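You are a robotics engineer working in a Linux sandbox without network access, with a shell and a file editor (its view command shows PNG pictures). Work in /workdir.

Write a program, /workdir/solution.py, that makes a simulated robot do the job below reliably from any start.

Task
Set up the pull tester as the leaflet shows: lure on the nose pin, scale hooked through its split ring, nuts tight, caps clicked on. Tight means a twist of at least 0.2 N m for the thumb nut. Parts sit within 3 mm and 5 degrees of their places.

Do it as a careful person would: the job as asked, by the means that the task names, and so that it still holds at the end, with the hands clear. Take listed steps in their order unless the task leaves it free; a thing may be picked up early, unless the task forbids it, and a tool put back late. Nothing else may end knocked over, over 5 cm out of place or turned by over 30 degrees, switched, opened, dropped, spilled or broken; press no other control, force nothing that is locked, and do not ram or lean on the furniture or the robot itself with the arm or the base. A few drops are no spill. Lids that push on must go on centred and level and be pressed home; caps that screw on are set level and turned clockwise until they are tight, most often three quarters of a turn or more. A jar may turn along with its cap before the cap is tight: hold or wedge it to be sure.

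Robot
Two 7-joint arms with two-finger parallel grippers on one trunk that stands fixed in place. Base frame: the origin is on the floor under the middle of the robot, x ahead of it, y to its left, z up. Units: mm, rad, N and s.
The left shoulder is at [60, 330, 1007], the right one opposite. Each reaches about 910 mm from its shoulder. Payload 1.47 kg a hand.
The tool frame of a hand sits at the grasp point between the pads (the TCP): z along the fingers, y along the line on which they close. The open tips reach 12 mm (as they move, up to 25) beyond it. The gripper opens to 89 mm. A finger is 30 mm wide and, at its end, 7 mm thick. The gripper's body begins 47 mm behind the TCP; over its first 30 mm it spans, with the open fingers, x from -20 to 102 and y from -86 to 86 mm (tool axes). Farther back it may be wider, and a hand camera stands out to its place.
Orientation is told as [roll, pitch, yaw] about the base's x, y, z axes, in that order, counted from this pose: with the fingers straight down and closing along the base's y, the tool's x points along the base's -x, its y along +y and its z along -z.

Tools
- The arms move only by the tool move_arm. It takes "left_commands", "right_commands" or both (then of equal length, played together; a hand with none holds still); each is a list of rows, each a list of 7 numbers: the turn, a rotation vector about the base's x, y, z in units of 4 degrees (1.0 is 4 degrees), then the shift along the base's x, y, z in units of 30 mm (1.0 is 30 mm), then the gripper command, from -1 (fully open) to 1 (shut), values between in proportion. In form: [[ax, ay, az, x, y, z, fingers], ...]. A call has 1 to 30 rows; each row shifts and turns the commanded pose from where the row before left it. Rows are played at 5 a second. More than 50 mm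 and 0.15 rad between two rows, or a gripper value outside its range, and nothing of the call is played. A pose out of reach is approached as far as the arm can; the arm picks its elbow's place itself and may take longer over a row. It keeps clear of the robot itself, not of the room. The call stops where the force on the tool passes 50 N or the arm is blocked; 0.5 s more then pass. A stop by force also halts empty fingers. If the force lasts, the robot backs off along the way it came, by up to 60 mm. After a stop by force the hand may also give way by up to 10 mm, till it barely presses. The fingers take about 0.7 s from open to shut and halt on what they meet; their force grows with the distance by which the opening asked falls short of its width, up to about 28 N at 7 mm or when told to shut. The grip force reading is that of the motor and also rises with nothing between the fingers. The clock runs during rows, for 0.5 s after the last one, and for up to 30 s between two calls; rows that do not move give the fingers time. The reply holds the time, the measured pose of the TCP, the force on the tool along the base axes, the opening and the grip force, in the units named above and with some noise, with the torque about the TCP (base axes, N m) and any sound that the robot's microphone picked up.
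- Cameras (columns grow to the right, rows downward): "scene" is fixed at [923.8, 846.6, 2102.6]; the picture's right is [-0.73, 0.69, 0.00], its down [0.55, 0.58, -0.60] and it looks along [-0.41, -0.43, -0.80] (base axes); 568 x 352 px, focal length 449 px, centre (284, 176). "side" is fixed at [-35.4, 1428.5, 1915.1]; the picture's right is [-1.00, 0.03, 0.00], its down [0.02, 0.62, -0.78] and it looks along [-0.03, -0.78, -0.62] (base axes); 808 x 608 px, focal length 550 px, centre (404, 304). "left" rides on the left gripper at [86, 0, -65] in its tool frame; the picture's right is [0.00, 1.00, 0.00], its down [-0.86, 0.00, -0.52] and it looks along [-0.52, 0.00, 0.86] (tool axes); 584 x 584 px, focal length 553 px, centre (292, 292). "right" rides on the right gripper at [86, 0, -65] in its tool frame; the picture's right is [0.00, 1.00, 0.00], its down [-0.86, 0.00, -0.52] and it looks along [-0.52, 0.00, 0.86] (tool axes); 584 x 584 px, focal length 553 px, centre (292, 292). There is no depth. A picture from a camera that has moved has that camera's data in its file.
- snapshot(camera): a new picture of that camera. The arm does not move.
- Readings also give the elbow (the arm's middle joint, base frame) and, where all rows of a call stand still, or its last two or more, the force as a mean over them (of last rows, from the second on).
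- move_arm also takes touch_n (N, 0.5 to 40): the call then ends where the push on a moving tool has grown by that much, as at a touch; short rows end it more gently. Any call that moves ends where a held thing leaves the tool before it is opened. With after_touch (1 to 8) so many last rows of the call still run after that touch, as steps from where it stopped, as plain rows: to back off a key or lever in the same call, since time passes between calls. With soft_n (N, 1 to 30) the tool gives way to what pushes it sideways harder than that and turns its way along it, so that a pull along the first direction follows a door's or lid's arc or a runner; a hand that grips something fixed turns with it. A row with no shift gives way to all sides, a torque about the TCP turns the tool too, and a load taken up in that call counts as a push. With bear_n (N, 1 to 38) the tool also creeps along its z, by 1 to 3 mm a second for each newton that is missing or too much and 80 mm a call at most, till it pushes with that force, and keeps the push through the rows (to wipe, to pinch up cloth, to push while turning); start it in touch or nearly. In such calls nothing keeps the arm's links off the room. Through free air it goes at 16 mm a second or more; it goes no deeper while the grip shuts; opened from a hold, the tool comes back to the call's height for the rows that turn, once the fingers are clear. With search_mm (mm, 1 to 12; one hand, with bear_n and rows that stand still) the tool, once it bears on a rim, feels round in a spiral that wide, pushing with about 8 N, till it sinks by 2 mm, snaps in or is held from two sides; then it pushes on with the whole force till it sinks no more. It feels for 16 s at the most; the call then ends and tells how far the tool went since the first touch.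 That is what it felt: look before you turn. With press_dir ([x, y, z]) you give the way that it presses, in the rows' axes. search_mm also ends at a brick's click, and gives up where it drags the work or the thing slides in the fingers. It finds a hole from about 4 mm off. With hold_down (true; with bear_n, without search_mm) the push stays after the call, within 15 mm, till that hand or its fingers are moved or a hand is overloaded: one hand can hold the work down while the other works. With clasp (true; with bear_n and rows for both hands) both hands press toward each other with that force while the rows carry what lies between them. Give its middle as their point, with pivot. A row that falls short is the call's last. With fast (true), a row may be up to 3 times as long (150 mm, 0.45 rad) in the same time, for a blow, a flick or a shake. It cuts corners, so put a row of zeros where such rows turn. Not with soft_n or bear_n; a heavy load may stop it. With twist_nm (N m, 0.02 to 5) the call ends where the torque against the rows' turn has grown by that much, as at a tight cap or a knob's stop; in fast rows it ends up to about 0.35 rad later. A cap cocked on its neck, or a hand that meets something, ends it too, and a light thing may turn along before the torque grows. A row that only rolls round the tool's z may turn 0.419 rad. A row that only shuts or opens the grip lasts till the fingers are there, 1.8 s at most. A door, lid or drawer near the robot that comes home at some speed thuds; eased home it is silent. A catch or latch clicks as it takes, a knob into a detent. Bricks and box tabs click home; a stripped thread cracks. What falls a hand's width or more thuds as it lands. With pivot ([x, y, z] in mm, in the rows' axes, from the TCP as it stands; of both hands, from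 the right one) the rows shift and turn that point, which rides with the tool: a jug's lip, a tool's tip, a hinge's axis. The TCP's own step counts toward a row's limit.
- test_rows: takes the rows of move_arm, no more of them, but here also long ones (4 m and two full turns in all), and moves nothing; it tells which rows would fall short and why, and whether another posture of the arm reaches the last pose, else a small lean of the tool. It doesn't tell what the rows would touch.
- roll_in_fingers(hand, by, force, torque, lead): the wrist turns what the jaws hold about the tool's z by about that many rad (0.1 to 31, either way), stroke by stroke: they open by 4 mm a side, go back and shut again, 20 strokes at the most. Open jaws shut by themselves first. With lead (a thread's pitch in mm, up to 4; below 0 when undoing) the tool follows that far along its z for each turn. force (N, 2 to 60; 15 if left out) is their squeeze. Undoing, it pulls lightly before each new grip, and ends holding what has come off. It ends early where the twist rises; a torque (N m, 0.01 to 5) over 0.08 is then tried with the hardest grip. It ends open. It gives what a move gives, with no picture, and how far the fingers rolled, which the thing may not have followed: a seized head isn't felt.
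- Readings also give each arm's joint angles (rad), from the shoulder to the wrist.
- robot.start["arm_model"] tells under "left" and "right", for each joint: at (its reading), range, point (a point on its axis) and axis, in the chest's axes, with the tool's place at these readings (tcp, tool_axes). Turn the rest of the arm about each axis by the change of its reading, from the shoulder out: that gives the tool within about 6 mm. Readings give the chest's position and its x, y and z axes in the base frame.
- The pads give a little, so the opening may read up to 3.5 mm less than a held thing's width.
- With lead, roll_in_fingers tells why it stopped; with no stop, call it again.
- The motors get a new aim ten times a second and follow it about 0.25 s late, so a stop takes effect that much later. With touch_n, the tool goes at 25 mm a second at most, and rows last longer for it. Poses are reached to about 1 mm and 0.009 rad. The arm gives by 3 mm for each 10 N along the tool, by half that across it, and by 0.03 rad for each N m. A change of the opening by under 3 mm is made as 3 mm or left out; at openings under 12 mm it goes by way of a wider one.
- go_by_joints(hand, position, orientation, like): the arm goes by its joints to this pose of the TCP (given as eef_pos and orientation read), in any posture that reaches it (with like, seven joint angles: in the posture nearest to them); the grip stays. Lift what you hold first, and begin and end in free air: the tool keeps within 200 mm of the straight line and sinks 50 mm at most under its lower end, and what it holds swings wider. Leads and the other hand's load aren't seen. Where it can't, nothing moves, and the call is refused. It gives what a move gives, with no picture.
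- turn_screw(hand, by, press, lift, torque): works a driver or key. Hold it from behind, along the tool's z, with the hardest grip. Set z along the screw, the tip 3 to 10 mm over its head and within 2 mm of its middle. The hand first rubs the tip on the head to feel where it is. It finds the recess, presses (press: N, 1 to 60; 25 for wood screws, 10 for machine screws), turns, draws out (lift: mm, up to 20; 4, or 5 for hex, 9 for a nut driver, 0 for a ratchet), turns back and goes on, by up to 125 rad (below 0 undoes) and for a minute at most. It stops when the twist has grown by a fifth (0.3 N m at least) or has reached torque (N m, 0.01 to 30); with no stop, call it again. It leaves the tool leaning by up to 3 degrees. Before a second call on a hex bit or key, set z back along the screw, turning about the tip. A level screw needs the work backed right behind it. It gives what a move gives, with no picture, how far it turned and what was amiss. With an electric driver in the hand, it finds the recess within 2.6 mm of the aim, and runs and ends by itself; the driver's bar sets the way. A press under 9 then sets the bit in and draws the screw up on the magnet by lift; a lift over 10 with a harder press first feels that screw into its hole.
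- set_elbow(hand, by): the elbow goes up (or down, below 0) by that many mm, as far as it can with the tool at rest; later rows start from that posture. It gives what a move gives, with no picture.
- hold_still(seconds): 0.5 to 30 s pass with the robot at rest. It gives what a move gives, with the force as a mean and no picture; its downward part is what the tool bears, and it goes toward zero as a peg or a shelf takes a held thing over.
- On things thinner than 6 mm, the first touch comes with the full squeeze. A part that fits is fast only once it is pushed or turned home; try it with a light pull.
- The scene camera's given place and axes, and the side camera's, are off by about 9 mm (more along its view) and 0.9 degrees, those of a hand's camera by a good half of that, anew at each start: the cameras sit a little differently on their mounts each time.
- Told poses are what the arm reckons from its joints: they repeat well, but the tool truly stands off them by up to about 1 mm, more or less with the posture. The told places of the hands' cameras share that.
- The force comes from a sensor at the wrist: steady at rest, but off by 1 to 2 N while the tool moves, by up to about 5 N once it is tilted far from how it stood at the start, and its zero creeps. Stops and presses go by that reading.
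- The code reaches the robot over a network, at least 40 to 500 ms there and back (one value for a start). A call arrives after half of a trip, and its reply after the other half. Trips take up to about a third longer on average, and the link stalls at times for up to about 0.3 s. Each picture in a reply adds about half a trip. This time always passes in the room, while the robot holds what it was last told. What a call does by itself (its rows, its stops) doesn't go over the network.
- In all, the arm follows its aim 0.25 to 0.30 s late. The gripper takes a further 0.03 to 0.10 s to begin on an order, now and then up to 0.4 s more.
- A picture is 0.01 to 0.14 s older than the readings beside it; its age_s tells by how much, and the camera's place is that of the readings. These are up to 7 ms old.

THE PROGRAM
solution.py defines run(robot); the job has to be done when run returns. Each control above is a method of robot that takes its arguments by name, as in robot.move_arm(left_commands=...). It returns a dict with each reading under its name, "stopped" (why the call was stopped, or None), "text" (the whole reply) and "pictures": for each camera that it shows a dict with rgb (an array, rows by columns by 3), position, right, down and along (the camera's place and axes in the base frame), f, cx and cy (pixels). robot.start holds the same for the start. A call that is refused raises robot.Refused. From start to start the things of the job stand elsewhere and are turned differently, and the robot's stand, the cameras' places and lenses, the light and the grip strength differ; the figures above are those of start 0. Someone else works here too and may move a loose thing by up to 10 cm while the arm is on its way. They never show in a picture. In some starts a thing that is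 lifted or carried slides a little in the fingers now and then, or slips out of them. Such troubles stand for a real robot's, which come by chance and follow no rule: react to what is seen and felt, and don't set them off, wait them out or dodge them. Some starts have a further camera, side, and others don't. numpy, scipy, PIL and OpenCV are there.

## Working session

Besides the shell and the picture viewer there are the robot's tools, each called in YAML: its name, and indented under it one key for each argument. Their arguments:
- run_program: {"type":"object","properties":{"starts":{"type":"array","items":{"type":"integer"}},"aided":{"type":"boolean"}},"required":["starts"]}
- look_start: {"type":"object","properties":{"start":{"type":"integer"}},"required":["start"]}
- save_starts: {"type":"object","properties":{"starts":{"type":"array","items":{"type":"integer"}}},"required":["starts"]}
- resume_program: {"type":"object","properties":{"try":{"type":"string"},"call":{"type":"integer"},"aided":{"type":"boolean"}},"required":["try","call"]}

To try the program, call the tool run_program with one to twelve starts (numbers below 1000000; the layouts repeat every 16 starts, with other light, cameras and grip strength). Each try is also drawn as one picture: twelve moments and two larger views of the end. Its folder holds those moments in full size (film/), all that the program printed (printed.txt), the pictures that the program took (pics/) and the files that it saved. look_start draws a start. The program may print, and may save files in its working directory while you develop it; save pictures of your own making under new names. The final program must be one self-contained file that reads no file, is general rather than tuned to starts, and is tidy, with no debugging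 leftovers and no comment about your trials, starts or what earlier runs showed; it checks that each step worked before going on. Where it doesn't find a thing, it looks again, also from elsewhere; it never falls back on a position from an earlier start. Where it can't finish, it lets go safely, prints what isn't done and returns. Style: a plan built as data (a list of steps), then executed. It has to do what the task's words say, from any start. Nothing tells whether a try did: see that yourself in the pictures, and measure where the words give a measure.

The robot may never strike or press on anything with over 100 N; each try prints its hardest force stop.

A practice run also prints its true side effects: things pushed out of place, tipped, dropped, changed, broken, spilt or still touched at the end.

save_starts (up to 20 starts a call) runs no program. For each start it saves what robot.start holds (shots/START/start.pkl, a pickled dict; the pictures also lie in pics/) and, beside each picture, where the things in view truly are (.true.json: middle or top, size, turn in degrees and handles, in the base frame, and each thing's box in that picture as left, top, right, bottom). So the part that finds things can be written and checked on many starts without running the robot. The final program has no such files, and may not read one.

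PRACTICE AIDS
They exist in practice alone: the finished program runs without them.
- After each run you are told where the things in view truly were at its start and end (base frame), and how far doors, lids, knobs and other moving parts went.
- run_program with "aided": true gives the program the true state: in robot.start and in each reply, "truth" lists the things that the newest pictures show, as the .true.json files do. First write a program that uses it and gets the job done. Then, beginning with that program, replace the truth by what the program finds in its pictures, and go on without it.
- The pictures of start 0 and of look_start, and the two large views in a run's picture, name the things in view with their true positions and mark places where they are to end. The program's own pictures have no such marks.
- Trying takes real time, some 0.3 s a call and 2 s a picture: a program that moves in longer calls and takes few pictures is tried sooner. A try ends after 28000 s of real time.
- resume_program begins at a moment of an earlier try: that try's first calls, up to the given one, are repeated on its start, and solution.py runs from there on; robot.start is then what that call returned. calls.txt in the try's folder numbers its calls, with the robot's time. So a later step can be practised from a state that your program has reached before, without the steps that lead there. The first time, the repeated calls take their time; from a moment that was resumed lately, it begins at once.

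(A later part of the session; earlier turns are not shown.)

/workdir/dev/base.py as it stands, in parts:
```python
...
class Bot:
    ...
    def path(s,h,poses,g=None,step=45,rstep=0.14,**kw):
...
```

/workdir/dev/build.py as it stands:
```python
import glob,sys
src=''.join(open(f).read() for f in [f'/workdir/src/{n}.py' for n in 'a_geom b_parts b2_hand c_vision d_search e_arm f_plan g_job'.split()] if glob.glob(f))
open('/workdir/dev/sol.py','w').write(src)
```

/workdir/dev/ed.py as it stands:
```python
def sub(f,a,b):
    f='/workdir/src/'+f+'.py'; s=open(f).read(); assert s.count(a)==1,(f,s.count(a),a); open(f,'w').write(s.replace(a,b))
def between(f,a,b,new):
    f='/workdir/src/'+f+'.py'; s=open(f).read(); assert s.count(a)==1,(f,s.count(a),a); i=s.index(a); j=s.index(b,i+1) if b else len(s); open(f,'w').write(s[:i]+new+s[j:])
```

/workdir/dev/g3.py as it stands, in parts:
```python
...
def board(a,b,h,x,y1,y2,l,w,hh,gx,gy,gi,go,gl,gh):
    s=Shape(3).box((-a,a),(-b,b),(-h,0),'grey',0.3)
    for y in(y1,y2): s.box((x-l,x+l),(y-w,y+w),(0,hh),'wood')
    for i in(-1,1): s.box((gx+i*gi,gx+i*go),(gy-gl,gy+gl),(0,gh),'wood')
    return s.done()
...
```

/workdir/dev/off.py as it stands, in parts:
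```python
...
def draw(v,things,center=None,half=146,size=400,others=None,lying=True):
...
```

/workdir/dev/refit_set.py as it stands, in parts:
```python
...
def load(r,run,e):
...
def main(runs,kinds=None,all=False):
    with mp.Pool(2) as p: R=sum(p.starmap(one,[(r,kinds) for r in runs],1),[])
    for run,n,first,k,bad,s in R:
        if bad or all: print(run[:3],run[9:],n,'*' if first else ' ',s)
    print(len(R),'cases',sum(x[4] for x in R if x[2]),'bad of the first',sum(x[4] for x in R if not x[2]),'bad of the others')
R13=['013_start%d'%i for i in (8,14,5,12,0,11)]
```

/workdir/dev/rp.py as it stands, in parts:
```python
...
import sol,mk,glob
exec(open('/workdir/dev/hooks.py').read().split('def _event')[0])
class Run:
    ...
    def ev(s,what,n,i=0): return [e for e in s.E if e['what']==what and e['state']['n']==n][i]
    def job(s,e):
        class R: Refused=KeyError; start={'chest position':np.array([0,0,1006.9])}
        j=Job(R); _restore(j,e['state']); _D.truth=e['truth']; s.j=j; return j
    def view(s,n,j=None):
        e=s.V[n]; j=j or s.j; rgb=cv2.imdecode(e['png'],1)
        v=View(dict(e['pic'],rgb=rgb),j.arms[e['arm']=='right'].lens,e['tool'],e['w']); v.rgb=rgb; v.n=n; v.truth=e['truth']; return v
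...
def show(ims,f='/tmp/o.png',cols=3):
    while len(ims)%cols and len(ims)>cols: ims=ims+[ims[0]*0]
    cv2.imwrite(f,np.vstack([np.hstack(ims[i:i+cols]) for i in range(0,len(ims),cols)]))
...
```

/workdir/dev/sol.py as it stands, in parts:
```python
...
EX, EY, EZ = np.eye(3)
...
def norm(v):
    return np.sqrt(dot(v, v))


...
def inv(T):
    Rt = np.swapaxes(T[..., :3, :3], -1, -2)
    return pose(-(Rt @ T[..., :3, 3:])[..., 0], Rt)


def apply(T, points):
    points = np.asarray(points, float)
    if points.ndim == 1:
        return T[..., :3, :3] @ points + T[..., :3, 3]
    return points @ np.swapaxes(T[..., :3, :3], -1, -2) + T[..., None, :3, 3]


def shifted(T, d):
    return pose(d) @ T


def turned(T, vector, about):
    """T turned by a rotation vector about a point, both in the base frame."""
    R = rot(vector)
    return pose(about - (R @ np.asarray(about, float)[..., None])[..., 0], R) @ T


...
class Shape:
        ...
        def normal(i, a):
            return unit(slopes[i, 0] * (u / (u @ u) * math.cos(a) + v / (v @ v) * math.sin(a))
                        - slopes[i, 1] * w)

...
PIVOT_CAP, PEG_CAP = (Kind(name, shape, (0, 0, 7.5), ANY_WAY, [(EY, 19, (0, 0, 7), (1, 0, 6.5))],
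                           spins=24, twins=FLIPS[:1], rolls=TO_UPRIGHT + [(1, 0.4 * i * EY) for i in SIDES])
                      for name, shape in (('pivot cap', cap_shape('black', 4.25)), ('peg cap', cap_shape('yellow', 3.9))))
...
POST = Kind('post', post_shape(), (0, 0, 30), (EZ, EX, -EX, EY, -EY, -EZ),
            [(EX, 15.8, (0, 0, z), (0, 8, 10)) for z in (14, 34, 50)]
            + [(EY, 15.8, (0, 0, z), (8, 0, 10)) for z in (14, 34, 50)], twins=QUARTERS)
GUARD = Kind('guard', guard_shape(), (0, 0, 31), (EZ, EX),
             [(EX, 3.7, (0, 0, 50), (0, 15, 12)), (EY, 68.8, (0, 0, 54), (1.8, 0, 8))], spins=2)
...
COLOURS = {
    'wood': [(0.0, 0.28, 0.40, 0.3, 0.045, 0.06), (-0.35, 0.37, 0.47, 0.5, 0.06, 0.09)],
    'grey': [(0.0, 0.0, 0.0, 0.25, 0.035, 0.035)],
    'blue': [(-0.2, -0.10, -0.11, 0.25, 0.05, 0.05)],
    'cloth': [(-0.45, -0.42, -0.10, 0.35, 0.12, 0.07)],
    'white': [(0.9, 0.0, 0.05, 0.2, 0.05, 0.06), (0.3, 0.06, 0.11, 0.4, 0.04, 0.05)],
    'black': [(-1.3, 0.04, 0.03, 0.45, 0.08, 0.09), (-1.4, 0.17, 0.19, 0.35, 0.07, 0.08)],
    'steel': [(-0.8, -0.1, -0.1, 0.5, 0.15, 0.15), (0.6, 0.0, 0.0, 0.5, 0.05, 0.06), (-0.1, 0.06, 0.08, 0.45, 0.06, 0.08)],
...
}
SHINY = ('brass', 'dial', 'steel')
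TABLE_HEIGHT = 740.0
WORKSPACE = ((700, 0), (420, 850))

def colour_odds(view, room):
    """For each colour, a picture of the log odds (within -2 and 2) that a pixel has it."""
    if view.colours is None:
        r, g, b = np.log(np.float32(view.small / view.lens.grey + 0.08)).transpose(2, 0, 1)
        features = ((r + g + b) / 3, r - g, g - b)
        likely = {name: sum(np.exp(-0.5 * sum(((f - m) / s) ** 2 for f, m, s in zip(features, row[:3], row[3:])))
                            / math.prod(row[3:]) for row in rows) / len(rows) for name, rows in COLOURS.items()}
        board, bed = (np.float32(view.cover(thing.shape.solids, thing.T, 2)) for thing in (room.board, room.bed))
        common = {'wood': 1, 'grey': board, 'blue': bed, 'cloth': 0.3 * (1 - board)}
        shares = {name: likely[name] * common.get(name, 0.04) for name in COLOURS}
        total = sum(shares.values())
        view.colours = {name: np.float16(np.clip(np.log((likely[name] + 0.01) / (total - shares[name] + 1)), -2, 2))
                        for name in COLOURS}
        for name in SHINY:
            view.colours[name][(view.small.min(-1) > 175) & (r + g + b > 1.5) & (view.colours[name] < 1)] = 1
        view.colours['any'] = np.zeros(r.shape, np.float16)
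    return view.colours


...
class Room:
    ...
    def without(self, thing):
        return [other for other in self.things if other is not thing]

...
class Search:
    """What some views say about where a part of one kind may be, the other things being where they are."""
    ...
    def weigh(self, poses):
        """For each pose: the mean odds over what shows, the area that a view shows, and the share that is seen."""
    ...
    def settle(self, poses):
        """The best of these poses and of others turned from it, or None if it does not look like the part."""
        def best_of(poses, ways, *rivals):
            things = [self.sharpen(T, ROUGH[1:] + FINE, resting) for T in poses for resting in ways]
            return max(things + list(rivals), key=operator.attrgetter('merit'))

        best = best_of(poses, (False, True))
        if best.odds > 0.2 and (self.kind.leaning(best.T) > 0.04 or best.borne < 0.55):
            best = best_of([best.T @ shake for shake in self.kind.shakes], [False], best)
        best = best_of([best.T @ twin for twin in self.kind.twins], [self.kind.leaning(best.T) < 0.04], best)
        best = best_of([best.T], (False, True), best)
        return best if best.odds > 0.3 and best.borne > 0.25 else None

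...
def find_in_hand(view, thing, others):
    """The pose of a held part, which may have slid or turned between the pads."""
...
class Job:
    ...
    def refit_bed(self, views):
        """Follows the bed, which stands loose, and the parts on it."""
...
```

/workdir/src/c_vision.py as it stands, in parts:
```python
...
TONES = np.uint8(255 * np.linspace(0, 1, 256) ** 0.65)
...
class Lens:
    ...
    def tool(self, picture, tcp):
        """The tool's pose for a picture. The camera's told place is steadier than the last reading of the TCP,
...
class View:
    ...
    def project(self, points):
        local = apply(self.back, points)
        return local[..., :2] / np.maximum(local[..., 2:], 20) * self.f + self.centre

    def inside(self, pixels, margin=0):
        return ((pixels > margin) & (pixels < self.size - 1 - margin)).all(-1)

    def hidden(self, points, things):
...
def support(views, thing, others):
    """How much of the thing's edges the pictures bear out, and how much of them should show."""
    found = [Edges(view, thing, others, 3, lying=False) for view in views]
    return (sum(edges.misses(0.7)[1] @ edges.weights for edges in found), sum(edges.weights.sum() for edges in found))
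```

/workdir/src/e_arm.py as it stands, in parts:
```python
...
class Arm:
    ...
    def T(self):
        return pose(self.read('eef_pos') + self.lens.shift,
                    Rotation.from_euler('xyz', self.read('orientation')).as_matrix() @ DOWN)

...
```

```bash
cd /workdir; python3 - <<'EOF'
import sys; sys.path.insert(0,'/workdir/dev')
from ed import *
between('d_search',"        features = ((r + g + b) / 3, r - g, g - b)\n","        board, bed = (np.float32","""        light = (r + g + b) / 3
        plain = np.exp(2 * light - 200 * ((r - g) ** 2 + (g - b) ** 2)) * (light < 0.55)
        shade = light - cv2.blur(plain * light, (45, 45)) / (cv2.blur(plain, (45, 45)) + 0.01)

        def density(features, row):
            return np.exp(-0.5 * sum(((f - m) / s) ** 2 for f, m, s in zip(features, row, row[3:]))) / math.prod(row[3:])

        likely = {name: sum(density((shade if name in NEUTRAL else light, r - g, g - b), row) for row in rows) / len(rows)
                  for name, rows in COLOURS.items()}
""")
sub('d_search',"SHINY = ('brass', 'dial', 'steel')\n","SHINY = ('brass', 'dial', 'steel')\nNEUTRAL = ('grey', 'black')     # their lightness counts against that of the board close by\n")
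sub('d_search',"'grey': [(0.0, 0.0, 0.0, 0.25, 0.035, 0.035)],","'grey': [(-0.03, 0.0, 0.0, 0.1, 0.035, 0.035), (-0.05, 0.0, 0.0, 0.19, 0.035, 0.035)],")
sub('d_search',"(-1.4, 0.17, 0.19, 0.35, 0.07, 0.08)],","(-1.4, 0.17, 0.19, 0.35, 0.07, 0.08),\n              (-0.7, 0.02, 0.02, 0.25, 0.04, 0.04)],")
EOF
./dev/x <<'EOF'
from refit_set import *
ims=[]
for run,ns in (('013_start8',(425,510,571,294)),('013_start14',(166,225))):
  r=Run(run)
  for n in ns:
    j,V=load(r,run,r.ev('refit',n)); v=V[0]
    o=colour_odds(v,j.room)['black']; im=cv2.resize(TONES[v.rgb][...,::-1],(292,292),interpolation=cv2.INTER_AREA)
    ims+=[im,cv2.applyColorMap(np.uint8((np.float32(o)+2)*63.7),cv2.COLORMAP_JET)]
show(ims,cols=4)
EOF
```

```text
(no output)
```

View /tmp/o.png

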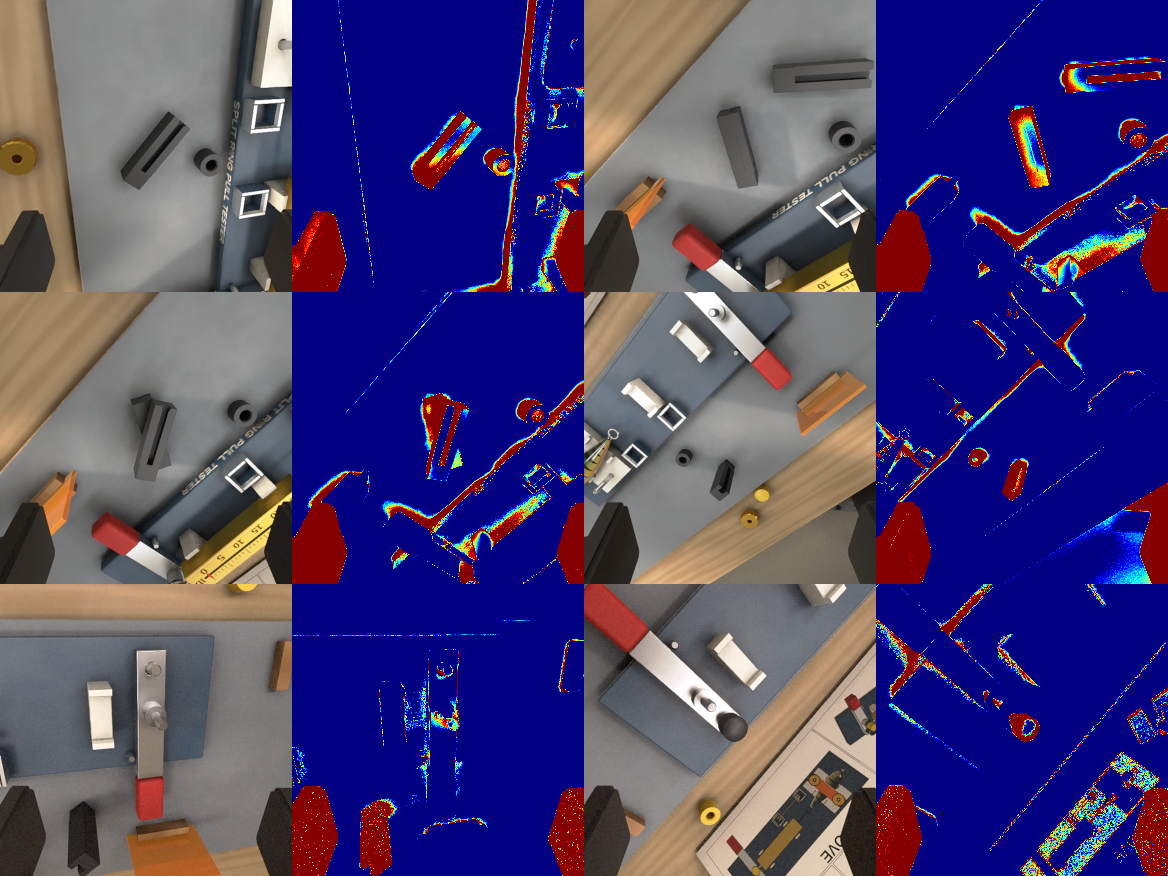

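```bash
cd /workdir; ./dev/x <<'EOF'
from refit_set import *
def feats(view,win=45,k=2):
    r,g,b=np.log(np.float32(view.small/view.lens.grey+0.08)).transpose(2,0,1); light=(r+g+b)/3
    plain=np.exp(k*light-200*((r-g)**2+(g-b)**2))*(light<.55)
    return light,light-cv2.blur(plain*light,(win,win))/(cv2.blur(plain,(win,win))+.01),r-g,g-b
for run in R13:
  r=Run(run); P=[]; B=[]
  for e in r.E:
    if e['what']!='confirm': continue
    j,V=load(r,run,e); t=j.room.things[e['thing']]
    for v in V:
        F=np.dstack(feats(v)); 
        if t.kind in(POST,PIVOT_CAP):
            p=t.shape.patches; X=apply(t.T,p[:,:3]); N=p[:,3:6]@t.T[:3,:3].T; uv=v.project(X)
            k=(N[:,2]>.8)&v.inside(uv,5)&~v.hidden(X,[t])&(X[:,2]>X[:,2].max()-3); u,w=(uv[k]/2).astype(int).T
            if k.sum()>5: P.append(np.median(F[w,u],0))
        p=j.room.board.shape.patches; X=apply(j.room.board.T,p[(p[:,5]>.9)&(abs(p[:,2])<.1),:3]); uv=v.project(X); k=v.inside(uv,5)&~v.hidden(X,j.room.things[1:]); u,w=(uv[k]/2).astype(int).T; B.append(F[w,u])
  B=np.vstack(B); print(run,'board light',np.percentile(B[:,0],[1,5,25,50,75,95]),'shade',np.percentile(B[:,1],[1,3,10,25,50,75,95]),'chroma',B[:,2:].std(0))
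  if P: P=np.array(P); print('   top light',np.percentile(P[:,0],[0,25,50,75,100]),'shade',np.percentile(P[:,1],[0,25,50,75,90,100]),np.median(P[:,2:],0),P[:,2:].std(0))
EOF
```

```text
013_start8 board light [-1.28 -0.55 -0.16  0.    0.11  0.25] shade [-1.14 -0.61 -0.18 -0.04 -0.    0.02  0.07] chroma [0.06 0.07]
   top light [-1.25 -0.95 -0.81 -0.65 -0.32] shade [-0.88 -0.61 -0.43 -0.3  -0.24 -0.12] [0.03 0.01] [0.01 0.01]
013_start14 board light [-1.29 -0.76 -0.23 -0.03  0.08  0.21] shade [-1.13 -0.71 -0.25 -0.05 -0.    0.03  0.06] chroma [0.06 0.07]
   top light [-1.37 -1.11 -0.94 -0.61 -0.27] shade [-0.93 -0.78 -0.61 -0.41 -0.33 -0.03] [0.05 0.03] [0.01 0.02]
013_start5 board light [-1.23 -0.63 -0.14 -0.01  0.08  0.19] shade [-1.08 -0.67 -0.17 -0.03  0.    0.02  0.05] chroma [0.1  0.06]
   top light [-1.36 -1.16 -0.98 -0.71 -0.54] shade [-1.   -0.82 -0.65 -0.55 -0.51 -0.44] [0.06 0.03] [0.01 0.01]
013_start12 board light [-1.02 -0.51 -0.18 -0.03  0.08  0.23] shade [-0.79 -0.46 -0.15 -0.03 -0.    0.02  0.06] chroma [0.11 0.06]
   top light [-1.57 -1.27 -1.   -0.76 -0.51] shade [-1.24 -0.91 -0.77 -0.58 -0.25 -0.21] [0.04 0.04] [0.01 0.02]
013_start0 board light [-0.88 -0.39 -0.08  0.07  0.15  0.22] shade [-0.74 -0.38 -0.09 -0.02  0.    0.02  0.05] chroma [0.05 0.05]
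   top light [-1.26 -1.13 -1.08 -0.75 -0.35] shade [-1.13 -0.99 -0.89 -0.65 -0.54 -0.13] [0.05 0.03] [0.01 0.01]
013_start11 board light [-0.9  -0.49 -0.11 -0.    0.08  0.19] shade [-0.71 -0.33 -0.06 -0.02 -0.    0.01  0.04] chroma [0.01 0.03]
```

```bash
cd /workdir; python3 - <<'EOF'
import sys; sys.path.insert(0,'/workdir/dev')
from ed import *
sub('d_search',"""        plain = np.exp(2 * light - 200 * ((r - g) ** 2 + (g - b) ** 2)) * (light < 0.55)
        shade = light - cv2.blur(plain * light, (45, 45)) / (cv2.blur(plain, (45, 45)) + 0.01)
""","""        plain = np.exp(3 * light - 200 * ((r - g) ** 2 + (g - b) ** 2)) * (light < 0.45)
        shade = light - cv2.blur(plain * light, (75, 75)) / (cv2.blur(plain, (75, 75)) + 0.02)
""")
sub('d_search',"(-0.7, 0.02, 0.02, 0.25, 0.04, 0.04)],","(-0.65, 0.03, 0.02, 0.22, 0.03, 0.03)],")
sub('d_search',"(-0.05, 0.0, 0.0, 0.19, 0.035, 0.035)],","(-0.03, 0.0, 0.0, 0.17, 0.035, 0.035)],")
sub('d_search',"return best if best.odds > 0.3 and best.borne > 0.25 else None","return best if best.odds > min(0.3, 1.8 - 4 * best.borne) and best.borne > 0.25 else None")
sub('d_search',"if best.odds > 0.2 and (","if best.odds > 0 and (")
EOF
./dev/x 570 <<'EOF'
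from refit_set import *
main(R13,('post','pivot cap'),True)
EOF
```

```text
013 8 140   post at [575.   40.5 780.1] tilt 0.0 /0 err [0.  0.5 0.1] dyaw -91 BAD
013 8 228 * pivot cap at [ 793.1 -298.4  748. ] tilt 0.0 /0 err [0.1 0.6 0. ] dyaw 0
013 8 245 * pivot cap at [ 805.1 -344.4  749. ] tilt 87.5 /88 err [ 0.1  0.6 -0. ] dyaw 0
013 8 245   post at [ 670.6 -328.7  779.7] tilt 0.1 /0 err [-0.4  0.3 -0.3] dyaw 0
013 8 251 * pivot cap at [ 805.1 -344.6  749.6] tilt 87.3 /88 err [0.1 0.4 0.6] dyaw 0
013 8 273 * pivot cap at [580.2 -18.7 759.9] tilt 90.0 /90 err [0.2 0.3 0.9] dyaw 0
013 8 291 * LOST pivot cap [620. -45. 872.]
013 8 294 * pivot cap at [621.8  67.7 757.6] tilt 179.9 /180 err [-1.2 -0.3 -0.4] dyaw 0
013 8 328 * pivot cap at [622.5  67.9 757.5] tilt 180.0 /180 err [-0.5 -0.1 -0.5] dyaw 0
013 8 366   pivot cap at [634.4  62.2 757.7] tilt 180.0 /180 err [ 0.4  0.2 -0.3] dyaw 0
013 8 373   post at [589.9  75.9 757.4] tilt 90.0 /90 err [-0.1 -0.1 -0.6] dyaw 0
013 8 413   post at [627.3  68.4 758.2] tilt 90.1 /90 err [37.3 -7.6  0.2] dyaw 0 BAD
013 8 419 * post at [590.   76.4 758.3] tilt 90.0 /90 err [-0.   0.4  0.3] dyaw 0
013 8 425 * post at [589.7  75.9 757.8] tilt 90.0 /90 err [-0.3 -0.1 -0.2] dyaw 0
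013 8 428 * post at [589.7  75.9 757.7] tilt 90.0 /90 err [-0.3 -0.1 -0.3] dyaw 0
013 8 434 * post at [ 671.2 -328.4  779.9] tilt 0.0 /0 err [ 0.2  0.6 -0.1] dyaw 1
013 8 478 * post at [ 701.8 -363.9  747.9] tilt 90.0 /90 err [ 0.8  0.1 -0.1] dyaw 0
013 8 486 * post at [ 701.7 -364.   747.8] tilt 90.0 /90 err [ 0.7  0.  -0.2] dyaw 0
013 8 510 * post at [591.8   0.5 758.1] tilt 90.0 /90 err [-0.2  0.5  0.1] dyaw 0
013 8 513 * post at [591.8   0.5 757.9] tilt 90.0 /90 err [-0.2  0.5 -0.1] dyaw 0
013 8 548 * post at [589.5  76.2 758. ] tilt 90.0 /90 err [-0.5  0.2  0. ] dyaw 0
013 8 571 * post at [591.2   0.1 773.1] tilt 90.3 /90 err [ 0.2  0.1 -0.9] dyaw 0
013 8 574 * post at [591.1   0.1 773.7] tilt 89.9 /90 err [ 0.1  0.1 -0.3] dyaw 0
013 8 580 * post at [591.   -0.2 773.3] tilt 89.6 /90 err [ 0.  -0.2 -0.7] dyaw 0
013 8 580   pivot cap at [634.5  62.1 757.7] tilt 180.0 /180 err [ 0.5  0.1 -0.3] dyaw 0
013 14 166   post at [573.6  41.7 780.1] tilt 0.0 /0 err [-1.4  1.7  0.1] dyaw 0 BAD
013 14 166   post at [606.8 -31.4 779.8] tilt 0.1 /0 err [-0.2  0.6 -0.2] dyaw 0
013 14 173 * pivot cap at [ 476.1 -126.3  749.8] tilt 90.1 /90 err [-0.9 -0.3  0.8] dyaw 0
013 14 198 * pivot cap at [557.2  -4.1 757.9] tilt 0.0 /0 err [ 0.2  0.9 -0.1] dyaw 0
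013 14 198   post at [575.6  40.7 780.1] tilt 0.1 /0 err [0.6 0.7 0.1] dyaw 1
013 14 225 * pivot cap at [734.9 -86.4 785.3] tilt 0.6 /0 err [-0.1  0.6 -0.7] dyaw 0
013 14 225   post at [597.7 -57.7 780.5] tilt 23.5 /90 err [20.7 -7.7 22.5] dyaw 0 BAD
013 14 239 * pivot cap at [734.6 -86.9 784.7] tilt 0.2 /0 err [-0.4  0.1 -0.3] dyaw 0
013 14 300   post at [577.5 -50.1 758. ] tilt 90.0 /90 err [ 0.5 -0.1 -0. ] dyaw 0
013 14 341   post at [581.6   9.2 757.8] tilt 90.0 /90 err [-0.4 -0.8 -0.2] dyaw 0
013 14 387 * post at [581.8   9.5 757.9] tilt 90.0 /90 err [-0.2 -0.5 -0.1] dyaw 0
013 14 438 * post at [581.6   8.9 757.8] tilt 90.0 /90 err [-0.4 -0.1 -0.2] dyaw 0
013 14 441 * post at [581.8   8.8 757.7] tilt 90.1 /90 err [-0.2 -0.2 -0.3] dyaw 0
013 14 448 * post at [581.6   8.7 758.2] tilt 90.0 /90 err [-0.4 -0.3  0.2] dyaw 0
013 14 472 * post at [570.3  26.3 758.3] tilt 90.0 /90 err [0.3 0.3 0.3] dyaw 0
013 14 507 * post at [669.3 101.7 794.1] tilt 0.1 /0 err [ 0.3 -0.3  0.1] dyaw 3
013 14 543 * post at [669.6 102.5 793.9] tilt 0.0 /0 err [ 0.6  0.5 -0.1] dyaw 0
013 14 549 * post at [577.6 -50.2 757.9] tilt 90.0 /90 err [-0.4 -0.2 -0.1] dyaw 0
013 14 566 * post at [578.  -49.9 758. ] tilt 90.0 /90 err [0.  0.1 0. ] dyaw 0
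013 5 126   pivot cap at [ 786.6 -187.7  747.5] tilt 0.0 /0 err [-0.4  0.3 -0.5] dyaw 0
013 5 159 * pivot cap at [ 787.1 -187.3  747.1] tilt 0.0 /0 err [ 0.1  0.7 -0.9] dyaw 0
013 5 184 * pivot cap at [735.1 -36.2 784.9] tilt 0.6 /0 err [ 0.1  0.8 -1.1] dyaw 0
013 5 199 * pivot cap at [735.3 -36.3 785.1] tilt 0.7 /0 err [-0.7  0.7 -0.9] dyaw 0
013 5 227   post at [574.6  89.9 779.2] tilt 0.0 /0 err [-0.4 -0.1 -0.8] dyaw 0
013 5 227   post at [498.6  28.  769.6] tilt 0.1 /0 err [-0.4 -0.  -0.4] dyaw -1
013 5 434 * post at [575.7  90.  779.2] tilt 0.1 /0 err [-0.3 -0.  -0.8] dyaw -1
013 5 477 * post at [575.9 124.7 757.4] tilt 90.0 /90 err [-0.1  0.7 -0.6] dyaw 0
013 5 505 * post at [668.  151.3 793.8] tilt 0.0 /0 err [-0.   0.3 -0.2] dyaw 1
013 5 512 * post at [498.4  27.9 769.3] tilt 0.0 /0 err [-0.6 -0.1 -0.7] dyaw -0
013 12 87   pivot cap at [666.2 161.8 758.1] tilt 0.0 /0 err [ 0.2 -0.2  0.1] dyaw 0
013 12 159 * pivot cap at [666.4 161.3 757.9] tilt 0.0 /0 err [ 0.4 -0.7 -0.1] dyaw 0
013 12 159   post at [625.3 139.2 780. ] tilt 0.0 /0 err [ 0.3 -0.8  0. ] dyaw -1
013 12 187 * pivot cap at [784.9  12.3 785.1] tilt 0.6 /0 err [-0.1 -0.7  0.1] dyaw 0
013 12 202 * pivot cap at [785.4  12.3 784.7] tilt 0.9 /0 err [ 0.4 -0.7 -0.3] dyaw 0
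013 12 440 * post at [627.9 137.3 780.1] tilt 0.1 /0 err [-0.1 -0.7  0.1] dyaw 1
013 12 485 * post at [626.7 121.8 780.3] tilt 0.0 /0 err [-0.3 -0.2  0.3] dyaw 0
013 12 511 * post at [719.3 200.4 794.5] tilt 0.0 /0 err [ 0.3 -0.6  0.5] dyaw 0
013 12 517 * post at [ 555.2 -264.6  748.4] tilt 90.0 /90 err [ 0.2 -0.6  0.4] dyaw 0
013 12 542 * post at [538.4   1.6 770.1] tilt 0.0 /0 err [ 0.4 -0.4  0.1] dyaw 0
013 12 569 * post at [717.9 127.2 794.4] tilt 0.0 /0 err [-0.1 -0.8  0.4] dyaw 0
013 0 122   post at [624.5  -9.4 779.8] tilt 0.1 /0 err [-0.5  0.6 -0.2] dyaw 2
013 0 150   post at [ 674.5 -161.8  779.9] tilt 0.2 /0 err [-0.5  0.2 -0.1] dyaw -1
013 0 157 * pivot cap at [ 608.7 -389.7  747.8] tilt 0.0 /0 err [-0.3  0.3 -0.2] dyaw 0
013 0 183 * pivot cap at [ 784.5 -136.6  785.8] tilt 0.4 /0 err [-0.5 -0.6 -0.2] dyaw 0
013 0 197 * pivot cap at [ 784.4 -136.9  784.5] tilt 0.4 /0 err [-0.6  0.1 -0.5] dyaw 0
013 0 279 * post at [624.9  -9.9 779.9] tilt 0.1 /0 err [-0.1  0.1 -0.1] dyaw -0
013 0 325 * post at [627.2  -9.9 779.8] tilt 0.1 /0 err [ 0.2  0.1 -0.2] dyaw -0
013 0 369 * post at [628.5  -9.6 779.8] tilt 0.1 /0 err [ 0.5  0.4 -0.2] dyaw -0
013 0 394 * post at [719.1  52.9 794. ] tilt 0.1 /0 err [ 0.1 -0.1  0. ] dyaw 1
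013 0 400 * post at [ 675.5 -161.4  780. ] tilt 0.1 /0 err [ 0.5 -0.4 -0. ] dyaw 0
013 0 427 * post at [718.6 -21.7 794.3] tilt 0.2 /0 err [-0.4  0.3  0.3] dyaw 2
013 11 94   post at [575.   40.  780.2] tilt 0.1 /0 err [-0.   0.   0.2] dyaw 0
77 cases 0 bad of the first 4 bad of the others
```

```bash
cd /workdir; ./dev/x 570 <<'EOF'
from refit_set import *
import collections
S=collections.defaultdict(list)
for run in R13:
    r=Run(run); last=None
    for e in r.E:
        if e['what']!='refit' or e['state']['n']==last: continue
        last=e['state']['n']; j,V=load(r,run,e); t=j.room.things[e['thing']]
        for o in j.room.things[3:]:
            if o is t: continue
            odds,area,seen=Search(o.kind,V,j.room,j.room.without(o)).weigh(o.T)
            if seen<.3: continue
            c=apply(o.T,bbc(o.kind)); d=min([norm(c-x['centre']) for x in D.truth if NAMES.get(x['name']) is o.kind] or [99])
            b,due=support(V,o,j.room.things)
            if d<4 and seen>.7: S[o.kind.name,o.home is not None].append((odds,b/max(due,1)))
            if seen>.7 and (d>=4)!=(odds<.3): print(run[9:],last,o.kind.name,o.home is not None,'d %.0f odds %.1f seen %.2f borne %.2f due %d'%(d,odds,seen,b/max(due,1),due))
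for k,x in S.items(): print(k,len(x),np.percentile(x,[0,10,50],axis=0).T.ravel())
EOF
```

```text
8 273 guard False d 3 odds 0.2 seen 0.99 borne 0.27 due 279
8 291 guard False d 17 odds 0.7 seen 1.00 borne 0.36 due 240
8 294 guard False d 17 odds 0.5 seen 1.00 borne 0.26 due 358
8 413 guard False d 17 odds 0.6 seen 0.97 borne 0.03 due 98
8 413 pivot cap False d 40 odds 1.9 seen 0.88 borne 0.13 due 120
8 419 pivot cap False d 40 odds 0.8 seen 1.00 borne 0.14 due 120
8 510 pivot cap False d 40 odds 0.8 seen 1.00 borne 0.26 due 144
8 513 guard False d 17 odds 0.3 seen 1.00 borne 0.12 due 266
8 513 pivot cap False d 40 odds 0.9 seen 1.00 borne 0.24 due 216
8 574 guard False d 17 odds 1.0 seen 1.00 borne 0.33 due 236
14 198 post False d 8 odds 0.3 seen 1.00 borne 0.07 due 341
14 270 post False d 32 odds 1.0 seen 1.00 borne 0.17 due 293
5 374 lever True d 5 odds 0.7 seen 0.91 borne 0.23 due 343
5 404 scale True d 10 odds 1.7 seen 0.99 borne 0.30 due 457
5 404 pivot cap True d 24 odds 1.2 seen 0.77 borne 0.12 due 148
5 417 scale True d 9 odds 1.4 seen 0.79 borne 0.16 due 347
5 417 pivot cap True d 23 odds 1.4 seen 0.87 borne 0.19 due 149
5 505 scale True d 8 odds 1.4 seen 0.75 borne 0.46 due 343
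12 385 lever True d 5 odds 0.8 seen 0.92 borne 0.23 due 343
12 399 lever True d 6 odds 0.7 seen 0.93 borne 0.23 due 342
12 427 scale True d 6 odds 1.1 seen 0.97 borne 0.34 due 516
12 427 pivot cap True d 24 odds 1.2 seen 0.76 borne 0.23 due 119
12 511 lure True d 4 odds 0.6 seen 0.91 borne 0.31 due 349
12 569 scale True d 6 odds 1.2 seen 0.99 borne 0.38 due 625
0 122 guard False d 1 odds -0.7 seen 0.88 borne 0.46 due 103
0 150 guard False d 16 odds 0.7 seen 0.73 borne 0.07 due 100
('bridge', False) 20 [1.1  1.14 1.55 0.07 0.2  0.6 ]
('thumb nut', False) 75 [0.35 0.91 1.29 0.19 0.32 0.49]
('lure', False) 4 [0.7  0.8  1.14 0.28 0.31 0.38]
('peg cap', False) 13 [0.54 1.15 1.43 0.33 0.36 0.49]
('cradle', True) 23 [0.85 0.92 1.37 0.49 0.52 0.72]
('post', False) 41 [1.   1.24 1.71 0.12 0.19 0.47]
('guard', False) 33 [-0.71  0.7   1.63  0.12  0.21  0.42]
('scale', False) 8 [1.19 1.21 1.44 0.19 0.26 0.53]
('pivot cap', False) 5 [0.83 0.84 0.98 0.52 0.52 0.61]
('lever', True) 42 [0.75 0.87 1.17 0.27 0.31 0.56]
('lure', True) 15 [0.79 0.82 1.05 0.22 0.4  0.67]
('scale', True) 32 [1.06 1.2  1.46 0.32 0.41 0.6 ]
('pivot cap', True) 28 [1.59 1.61 1.71 0.52 0.57 0.69]
('peg cap', True) 3 [1.54 1.56 1.67 0.64 0.64 0.65]
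('post', True) 4 [1.21 1.21 1.44 0.49 0.51 0.58]
('bridge', True) 4 [1.05 1.08 1.27 0.69 0.69 0.7 ]
('thumb nut', True) 2 [1.12 1.13 1.18 0.83 0.83 0.83]
```

```bash
cd /workdir; ./dev/x <<'EOF'
from refit_set import *
ims=[]
for run,ns in (('013_start0',(122,)),('013_start8',(273,))):
  r=Run(run)
  for n in ns:
    j,V=load(r,run,r.ev('refit',n)); g=[t for t in j.room.things if t.kind is GUARD][0]
    for v in V: ims.append(draw(v,[g],g.middle,140,330))
r=Run('013_start12')
for n in (587,592,594,619):
    e,j,V,t=r.load('hand',n); ims.append(draw(V[0],[t],t.middle,260,330,others=j.room.things,lying=False))
show(ims,cols=4)
EOF
awk '$1>=569' runs/013_start12/mylog.txt | cut -c1-170 | head -30; awk '$1>=584 && $1<=600' runs/013_start12/mycalls.txt | cut -c1-200
```

```text
569 984s 194c refit post at [717.9 127.3 794.5] tilt 0.0 /0 err [-0.1 -0.7  0.5] dyaw 0 moved 0.5
569 984s 194c sits? off [-0.1  0.5 -0.2] [-0.  0.  0.]
569 984s 194c ===== guard
575 994s 196c bed moved [ 0.62  0.27  0.03 -0.01] now [754.92 141.87 764.7 ]
575 994s 196c refit guard at [621.6  -5.7 781.4] tilt 0.1 /0 err [-0.4  0.3  0.4] dyaw -0 moved 1.5
575 994s 197c carry left w 3.7 lean -10>-10 tip [ 0.  -1.7 40.6] last
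587 1014s 198c bed moved [-0.61 -0.84  0.01  0.01] now [754.29 141.04 764.71]
587 1014s 198c load slid [ 1.2  0.4 -3.2] [-0.1 -1.1 -0.5] off [ 0.6  2.3 56.5] [-1.2  0.1  0.6]
590 1035s 198c   > the left tool went since the first touch: [0.5, 0.5, -0.5]
592 1036s 199c load slid [ 0.7  0.1 -1.8] [-0.  -1.1 -0.2] off [ 1.9  0.1 50. ] [-1.7 -0.6 -1.1]
594 1037s 199c load slid [ 0.5  0.  -1. ] [-0.  -0.7 -0.1] off [ 0.8  1.5 51.5] [-1.8 -0.4  0.1]
597 1057s 200c   > the left tool went since the first touch: [0.2, 0.4, -0.3]
599 1058s 200c load slid [ 0.2  0.1 -0.4] [-0.1 -0.4 -0. ] off [ 0.1  1.  52.8] [-0.6 -0.6 -0.9]
601 1060s 201c load slid [ 0.1  0.  -0.3] [-0.  -0.1 -0.1] off [-0.5  1.2 53.2] [-0.5 -0.2 -0. ]
604 1080s 201c   > the left tool went since the first touch: [-0.1, 0.7, -0.3]
606 1080s 201c load slid [-0.  -0.1 -0.1] [ 0.1 -0.3  0.1] off [-0.9  0.8 53.3] [-0.1 -0.2 -0.3]
608 1082s 202c load slid [ 0.  -0.  -0.1] [ 0.  -0.   0.1] off [-0.6  1.2 53.1] [-0.6 -0.1 -0.4]
611 1102s 202c   > the left tool went since the first touch: [0.0, 0.6, -0.5]
613 1102s 202c load slid [-0.1  0.   0.1] [ 0.  -0.1 -0. ] off [-0.9  0.9 53.1] [-0.1 -0.1 -0.4]
614 1104s 202c SETBACK the guard does not go into its place
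619 1113s 203c load slid [-0.2  0.   0.5] [-0.   0.2 -0.1] off [ -96.9 -169.5   -9.1] [ 0.2 -0.3  1.1]
622 1118s 203c FAILED guard dev: time
624 1122s 204c END
584 1011.3 go l n0  [718.7, 165.8, 921.1] [0.0, -0.185, -1.588] F[-0.6, -0.4, -0.7] M[0.04, -0.07, 0.04] w4.0 25.3 
585 1012.9 mo l n1  [719.4, 166.9, 920.9] [-0.002, -0.185, -1.588] F[-0.6, -0.8, -0.9] M[0.1, -0.09, 0.03] w4.0 25.5 
586 1014.4 mo l n1 {'touch_n': 6} [718.7, 166.9, 897.1] [-0.002, -0.185, -1.588] F[-0.7, -0.4, -0.7] M[0.05, -0.09, 0.04] w4.0 26.4 
588 1016.1 mo l n2 {'touch_n': 6} [717.9, 164.9, 891.2] [0.002, -0.162, -1.601] F[-0.6, -0.5, -0.5] M[0.07, -0.08, 0.03] w4.0 25.6 
589 1017.7 mo l n16 {'touch_n': 4} [718.4, 163.6, 889.6] [0.002, -0.162, -1.601] F[-0.5, -0.7, 0.3] M[0.07, -0.05, 0.03] w4.0 25.8 stopped in row 5 (left hand): the force on the tool changed by as muc
590 1035.0 mo l n3 {'bear_n': 8} [719.4, 163.8, 888.9] [0.012, -0.175, -1.623] F[-0.6, -0.6, 7.5] M[-0.23, -0.01, 0.02] w4.0 25.6 the left tool went since the first touch: [0.5, 0.5, -0.5]
591 1035.8 mo l n1  [719.4, 163.8, 888.9] [0.012, -0.175, -1.623] F[-0.6, -0.6, 7.3] M[-0.23, -0.03, 0.02] w4.0 25.3 
593 1037.3 mo l n2  [718.4, 164.1, 889.5] [0.007, -0.164, -1.602] F[-0.3, -1.1, 2.0] M[-0.01, -0.06, 0.03] w4.0 25.9 
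595 1038.8 mo l n1 {'touch_n': 6} [718.2, 161.5, 890.4] [-0.002, -0.138, -1.601] F[0.1, -0.4, 3.3] M[-0.11, -0.08, 0.04] w4.0 25.4 
596 1040.2 mo l n17 {'touch_n': 4} [717.6, 161.4, 890.9] [0.0, -0.128, -1.602] F[-0.2, -0.8, 1.1] M[0.01, -0.07, 0.04] w4.0 25.7 stopped in row 4 (left hand): the force on the tool changed by as much 
597 1057.4 mo l n3 {'bear_n': 8} [717.3, 162.4, 890.4] [0.008, -0.136, -1.621] F[-0.2, -1.1, 8.2] M[-0.25, -0.08, 0.04] w4.0 26.0 the left tool went since the first touch: [0.2, 0.4, -0.3]
598 1058.2 mo l n1  [717.3, 162.4, 890.4] [0.008, -0.136, -1.621] F[0.2, -1.4, 7.5] M[-0.2, -0.01, 0.03] w4.0 26.1 
600 1059.6 mo l n1  [717.1, 162.5, 890.6] [0.002, -0.133, -1.607] F[0.1, -1.2, 6.1] M[-0.19, -0.04, 0.03] w4.0 25.7 
```

View /tmp/o.png

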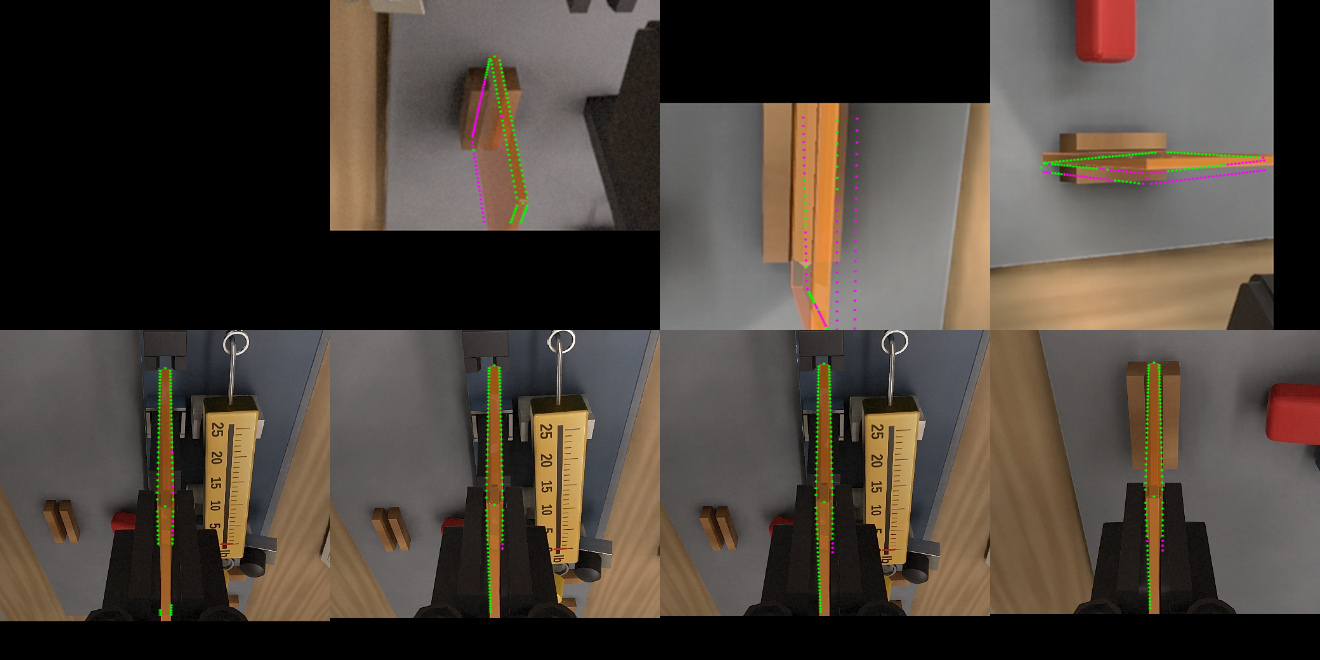

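```bash
cd /workdir; cat > dev/hand_set.py <<'EOF'
from refit_set import *
def cases(run):
    r=Run(run); prev=None; grip=None
    for e in r.E:
        if e['what']=='confirm': grip=None; count=0
        if e['what']!='hand': continue
        j=r.job(e); v=r.view(e['views'][0]); t=j.room.things[e['thing']]
        if grip is None: grip=inv(v.tool)@t.T
        t.T=v.tool@grip; count+=1
        L=[x for x in v.truth if NAMES.get(x['name']) is t.kind]
        if not L or count>2: continue
        cc=bbc(t.kind); x=min(L,key=lambda x:norm(apply(t.T,cc)-x['centre']))
        tilt=np.degrees(np.arccos(np.clip(t.T[2,2],-1,1)))-x['tilt']
        if norm(apply(t.T,cc)-x['centre'])<2 and abs(tilt)<1.5: yield e['state']['n'],count,j,v,t
def miss(t,A,B):
    H=t.shape.hull if not t.kind.round else np.array([(0,0,0),(0,0,14.)])
    low=H[apply(A,H)[:,2]<apply(A,H)[:,2].min()+8]
    return norm((apply(A,low)-apply(B,low))*(1,1,.4)).max()
def one(run):
    out=[]; rng=np.random.default_rng(1)
    for n,count,j,v,t in cases(run):
        T0=t.T.copy(); j.refit_bed([v]); ax=v.tool[:3,:3]; pads=apply(v.tool,16*EZ)
        for k in range(4):
            x,z,a=rng.normal(size=3)*(2.5,2.5,.06)*(k>0)
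            t.T=shifted(turned(T0,ax@(0,a,0),pads),ax@(x,0,z))
            out.append((run[9:],n,count,t.kind.name,k,miss(t,T0,t.T),miss(t,T0,find_in_hand(v,t,j.room.without(t)))))
    return out
def main():
    with mp.Pool(2) as p: R=sum(p.map(one,['013_start%d'%i for i in (8,5,12,0,11)],1),[])
    for k in sorted({x[3] for x in R}):
        a=np.array([x[6] for x in R if x[3]==k and x[4]==0]); b=np.array([x[5:] for x in R if x[3]==k and x[4]])
        print('%-10s %2d still: med %.1f max %.1f | slid: before %.1f after med %.1f p80 %.1f max %.1f'%(k,len(a),np.median(a),a.max(),np.median(b[:,0]),*np.percentile(b[:,1],[50,80,100])))
    print([(x[0],x[1],x[3],round(x[6],1)) for x in R if x[4]==0 and x[6]>1.5])
EOF
./dev/x <<'EOF'
from hand_set import *
main()
EOF
```

```text
bridge      2 still: med 0.3 max 0.3 | slid: before 1.6 after med 0.3 p80 0.4 max 0.5
cradle      8 still: med 0.4 max 0.6 | slid: before 1.7 after med 0.4 p80 0.5 max 0.6
guard       3 still: med 1.8 max 2.1 | slid: before 4.5 after med 2.5 p80 5.3 max 9.4
lever       7 still: med 0.6 max 1.7 | slid: before 2.4 after med 1.0 p80 1.1 max 2.0
lure        8 still: med 0.8 max 1.5 | slid: before 1.6 after med 0.7 p80 1.3 max 1.9
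peg cap     9 still: med 0.4 max 1.3 | slid: before 1.8 after med 0.4 p80 1.1 max 4.5
pivot cap   7 still: med 0.2 max 0.7 | slid: before 1.9 after med 0.4 p80 0.6 max 0.8
post       26 still: med 0.8 max 6.2 | slid: before 2.7 after med 1.1 p80 3.3 max 7.6
scale       6 still: med 2.6 max 4.3 | slid: before 3.3 after med 1.5 p80 4.7 max 6.7
thumb nut   4 still: med 0.4 max 0.5 | slid: before 1.6 after med 0.5 p80 0.9 max 1.4
[('8', 353, 'scale', np.float64(1.9)), ('8', 450, 'post', np.float64(4.0)), ('5', 217, 'scale', np.float64(4.3)), ('5', 446, 'post', np.float64(1.7)), ('12', 138, 'lever', np.float64(1.7)), ('12', 587, 'guard', np.float64(2.1)), ('12', 592, 'guard', np.float64(1.8)), ('0', 215, 'scale', np.float64(3.2)), ('0', 219, 'scale', np.float64(3.3)), ('0', 293, 'post', np.float64(6.2)), ('0', 298, 'post', np.float64(1.8)), ('0', 337, 'post', np.float64(6.0)), ('0', 342, 'post', np.float64(2.6)), ('0', 385, 'post', np.float64(3.2))]
```

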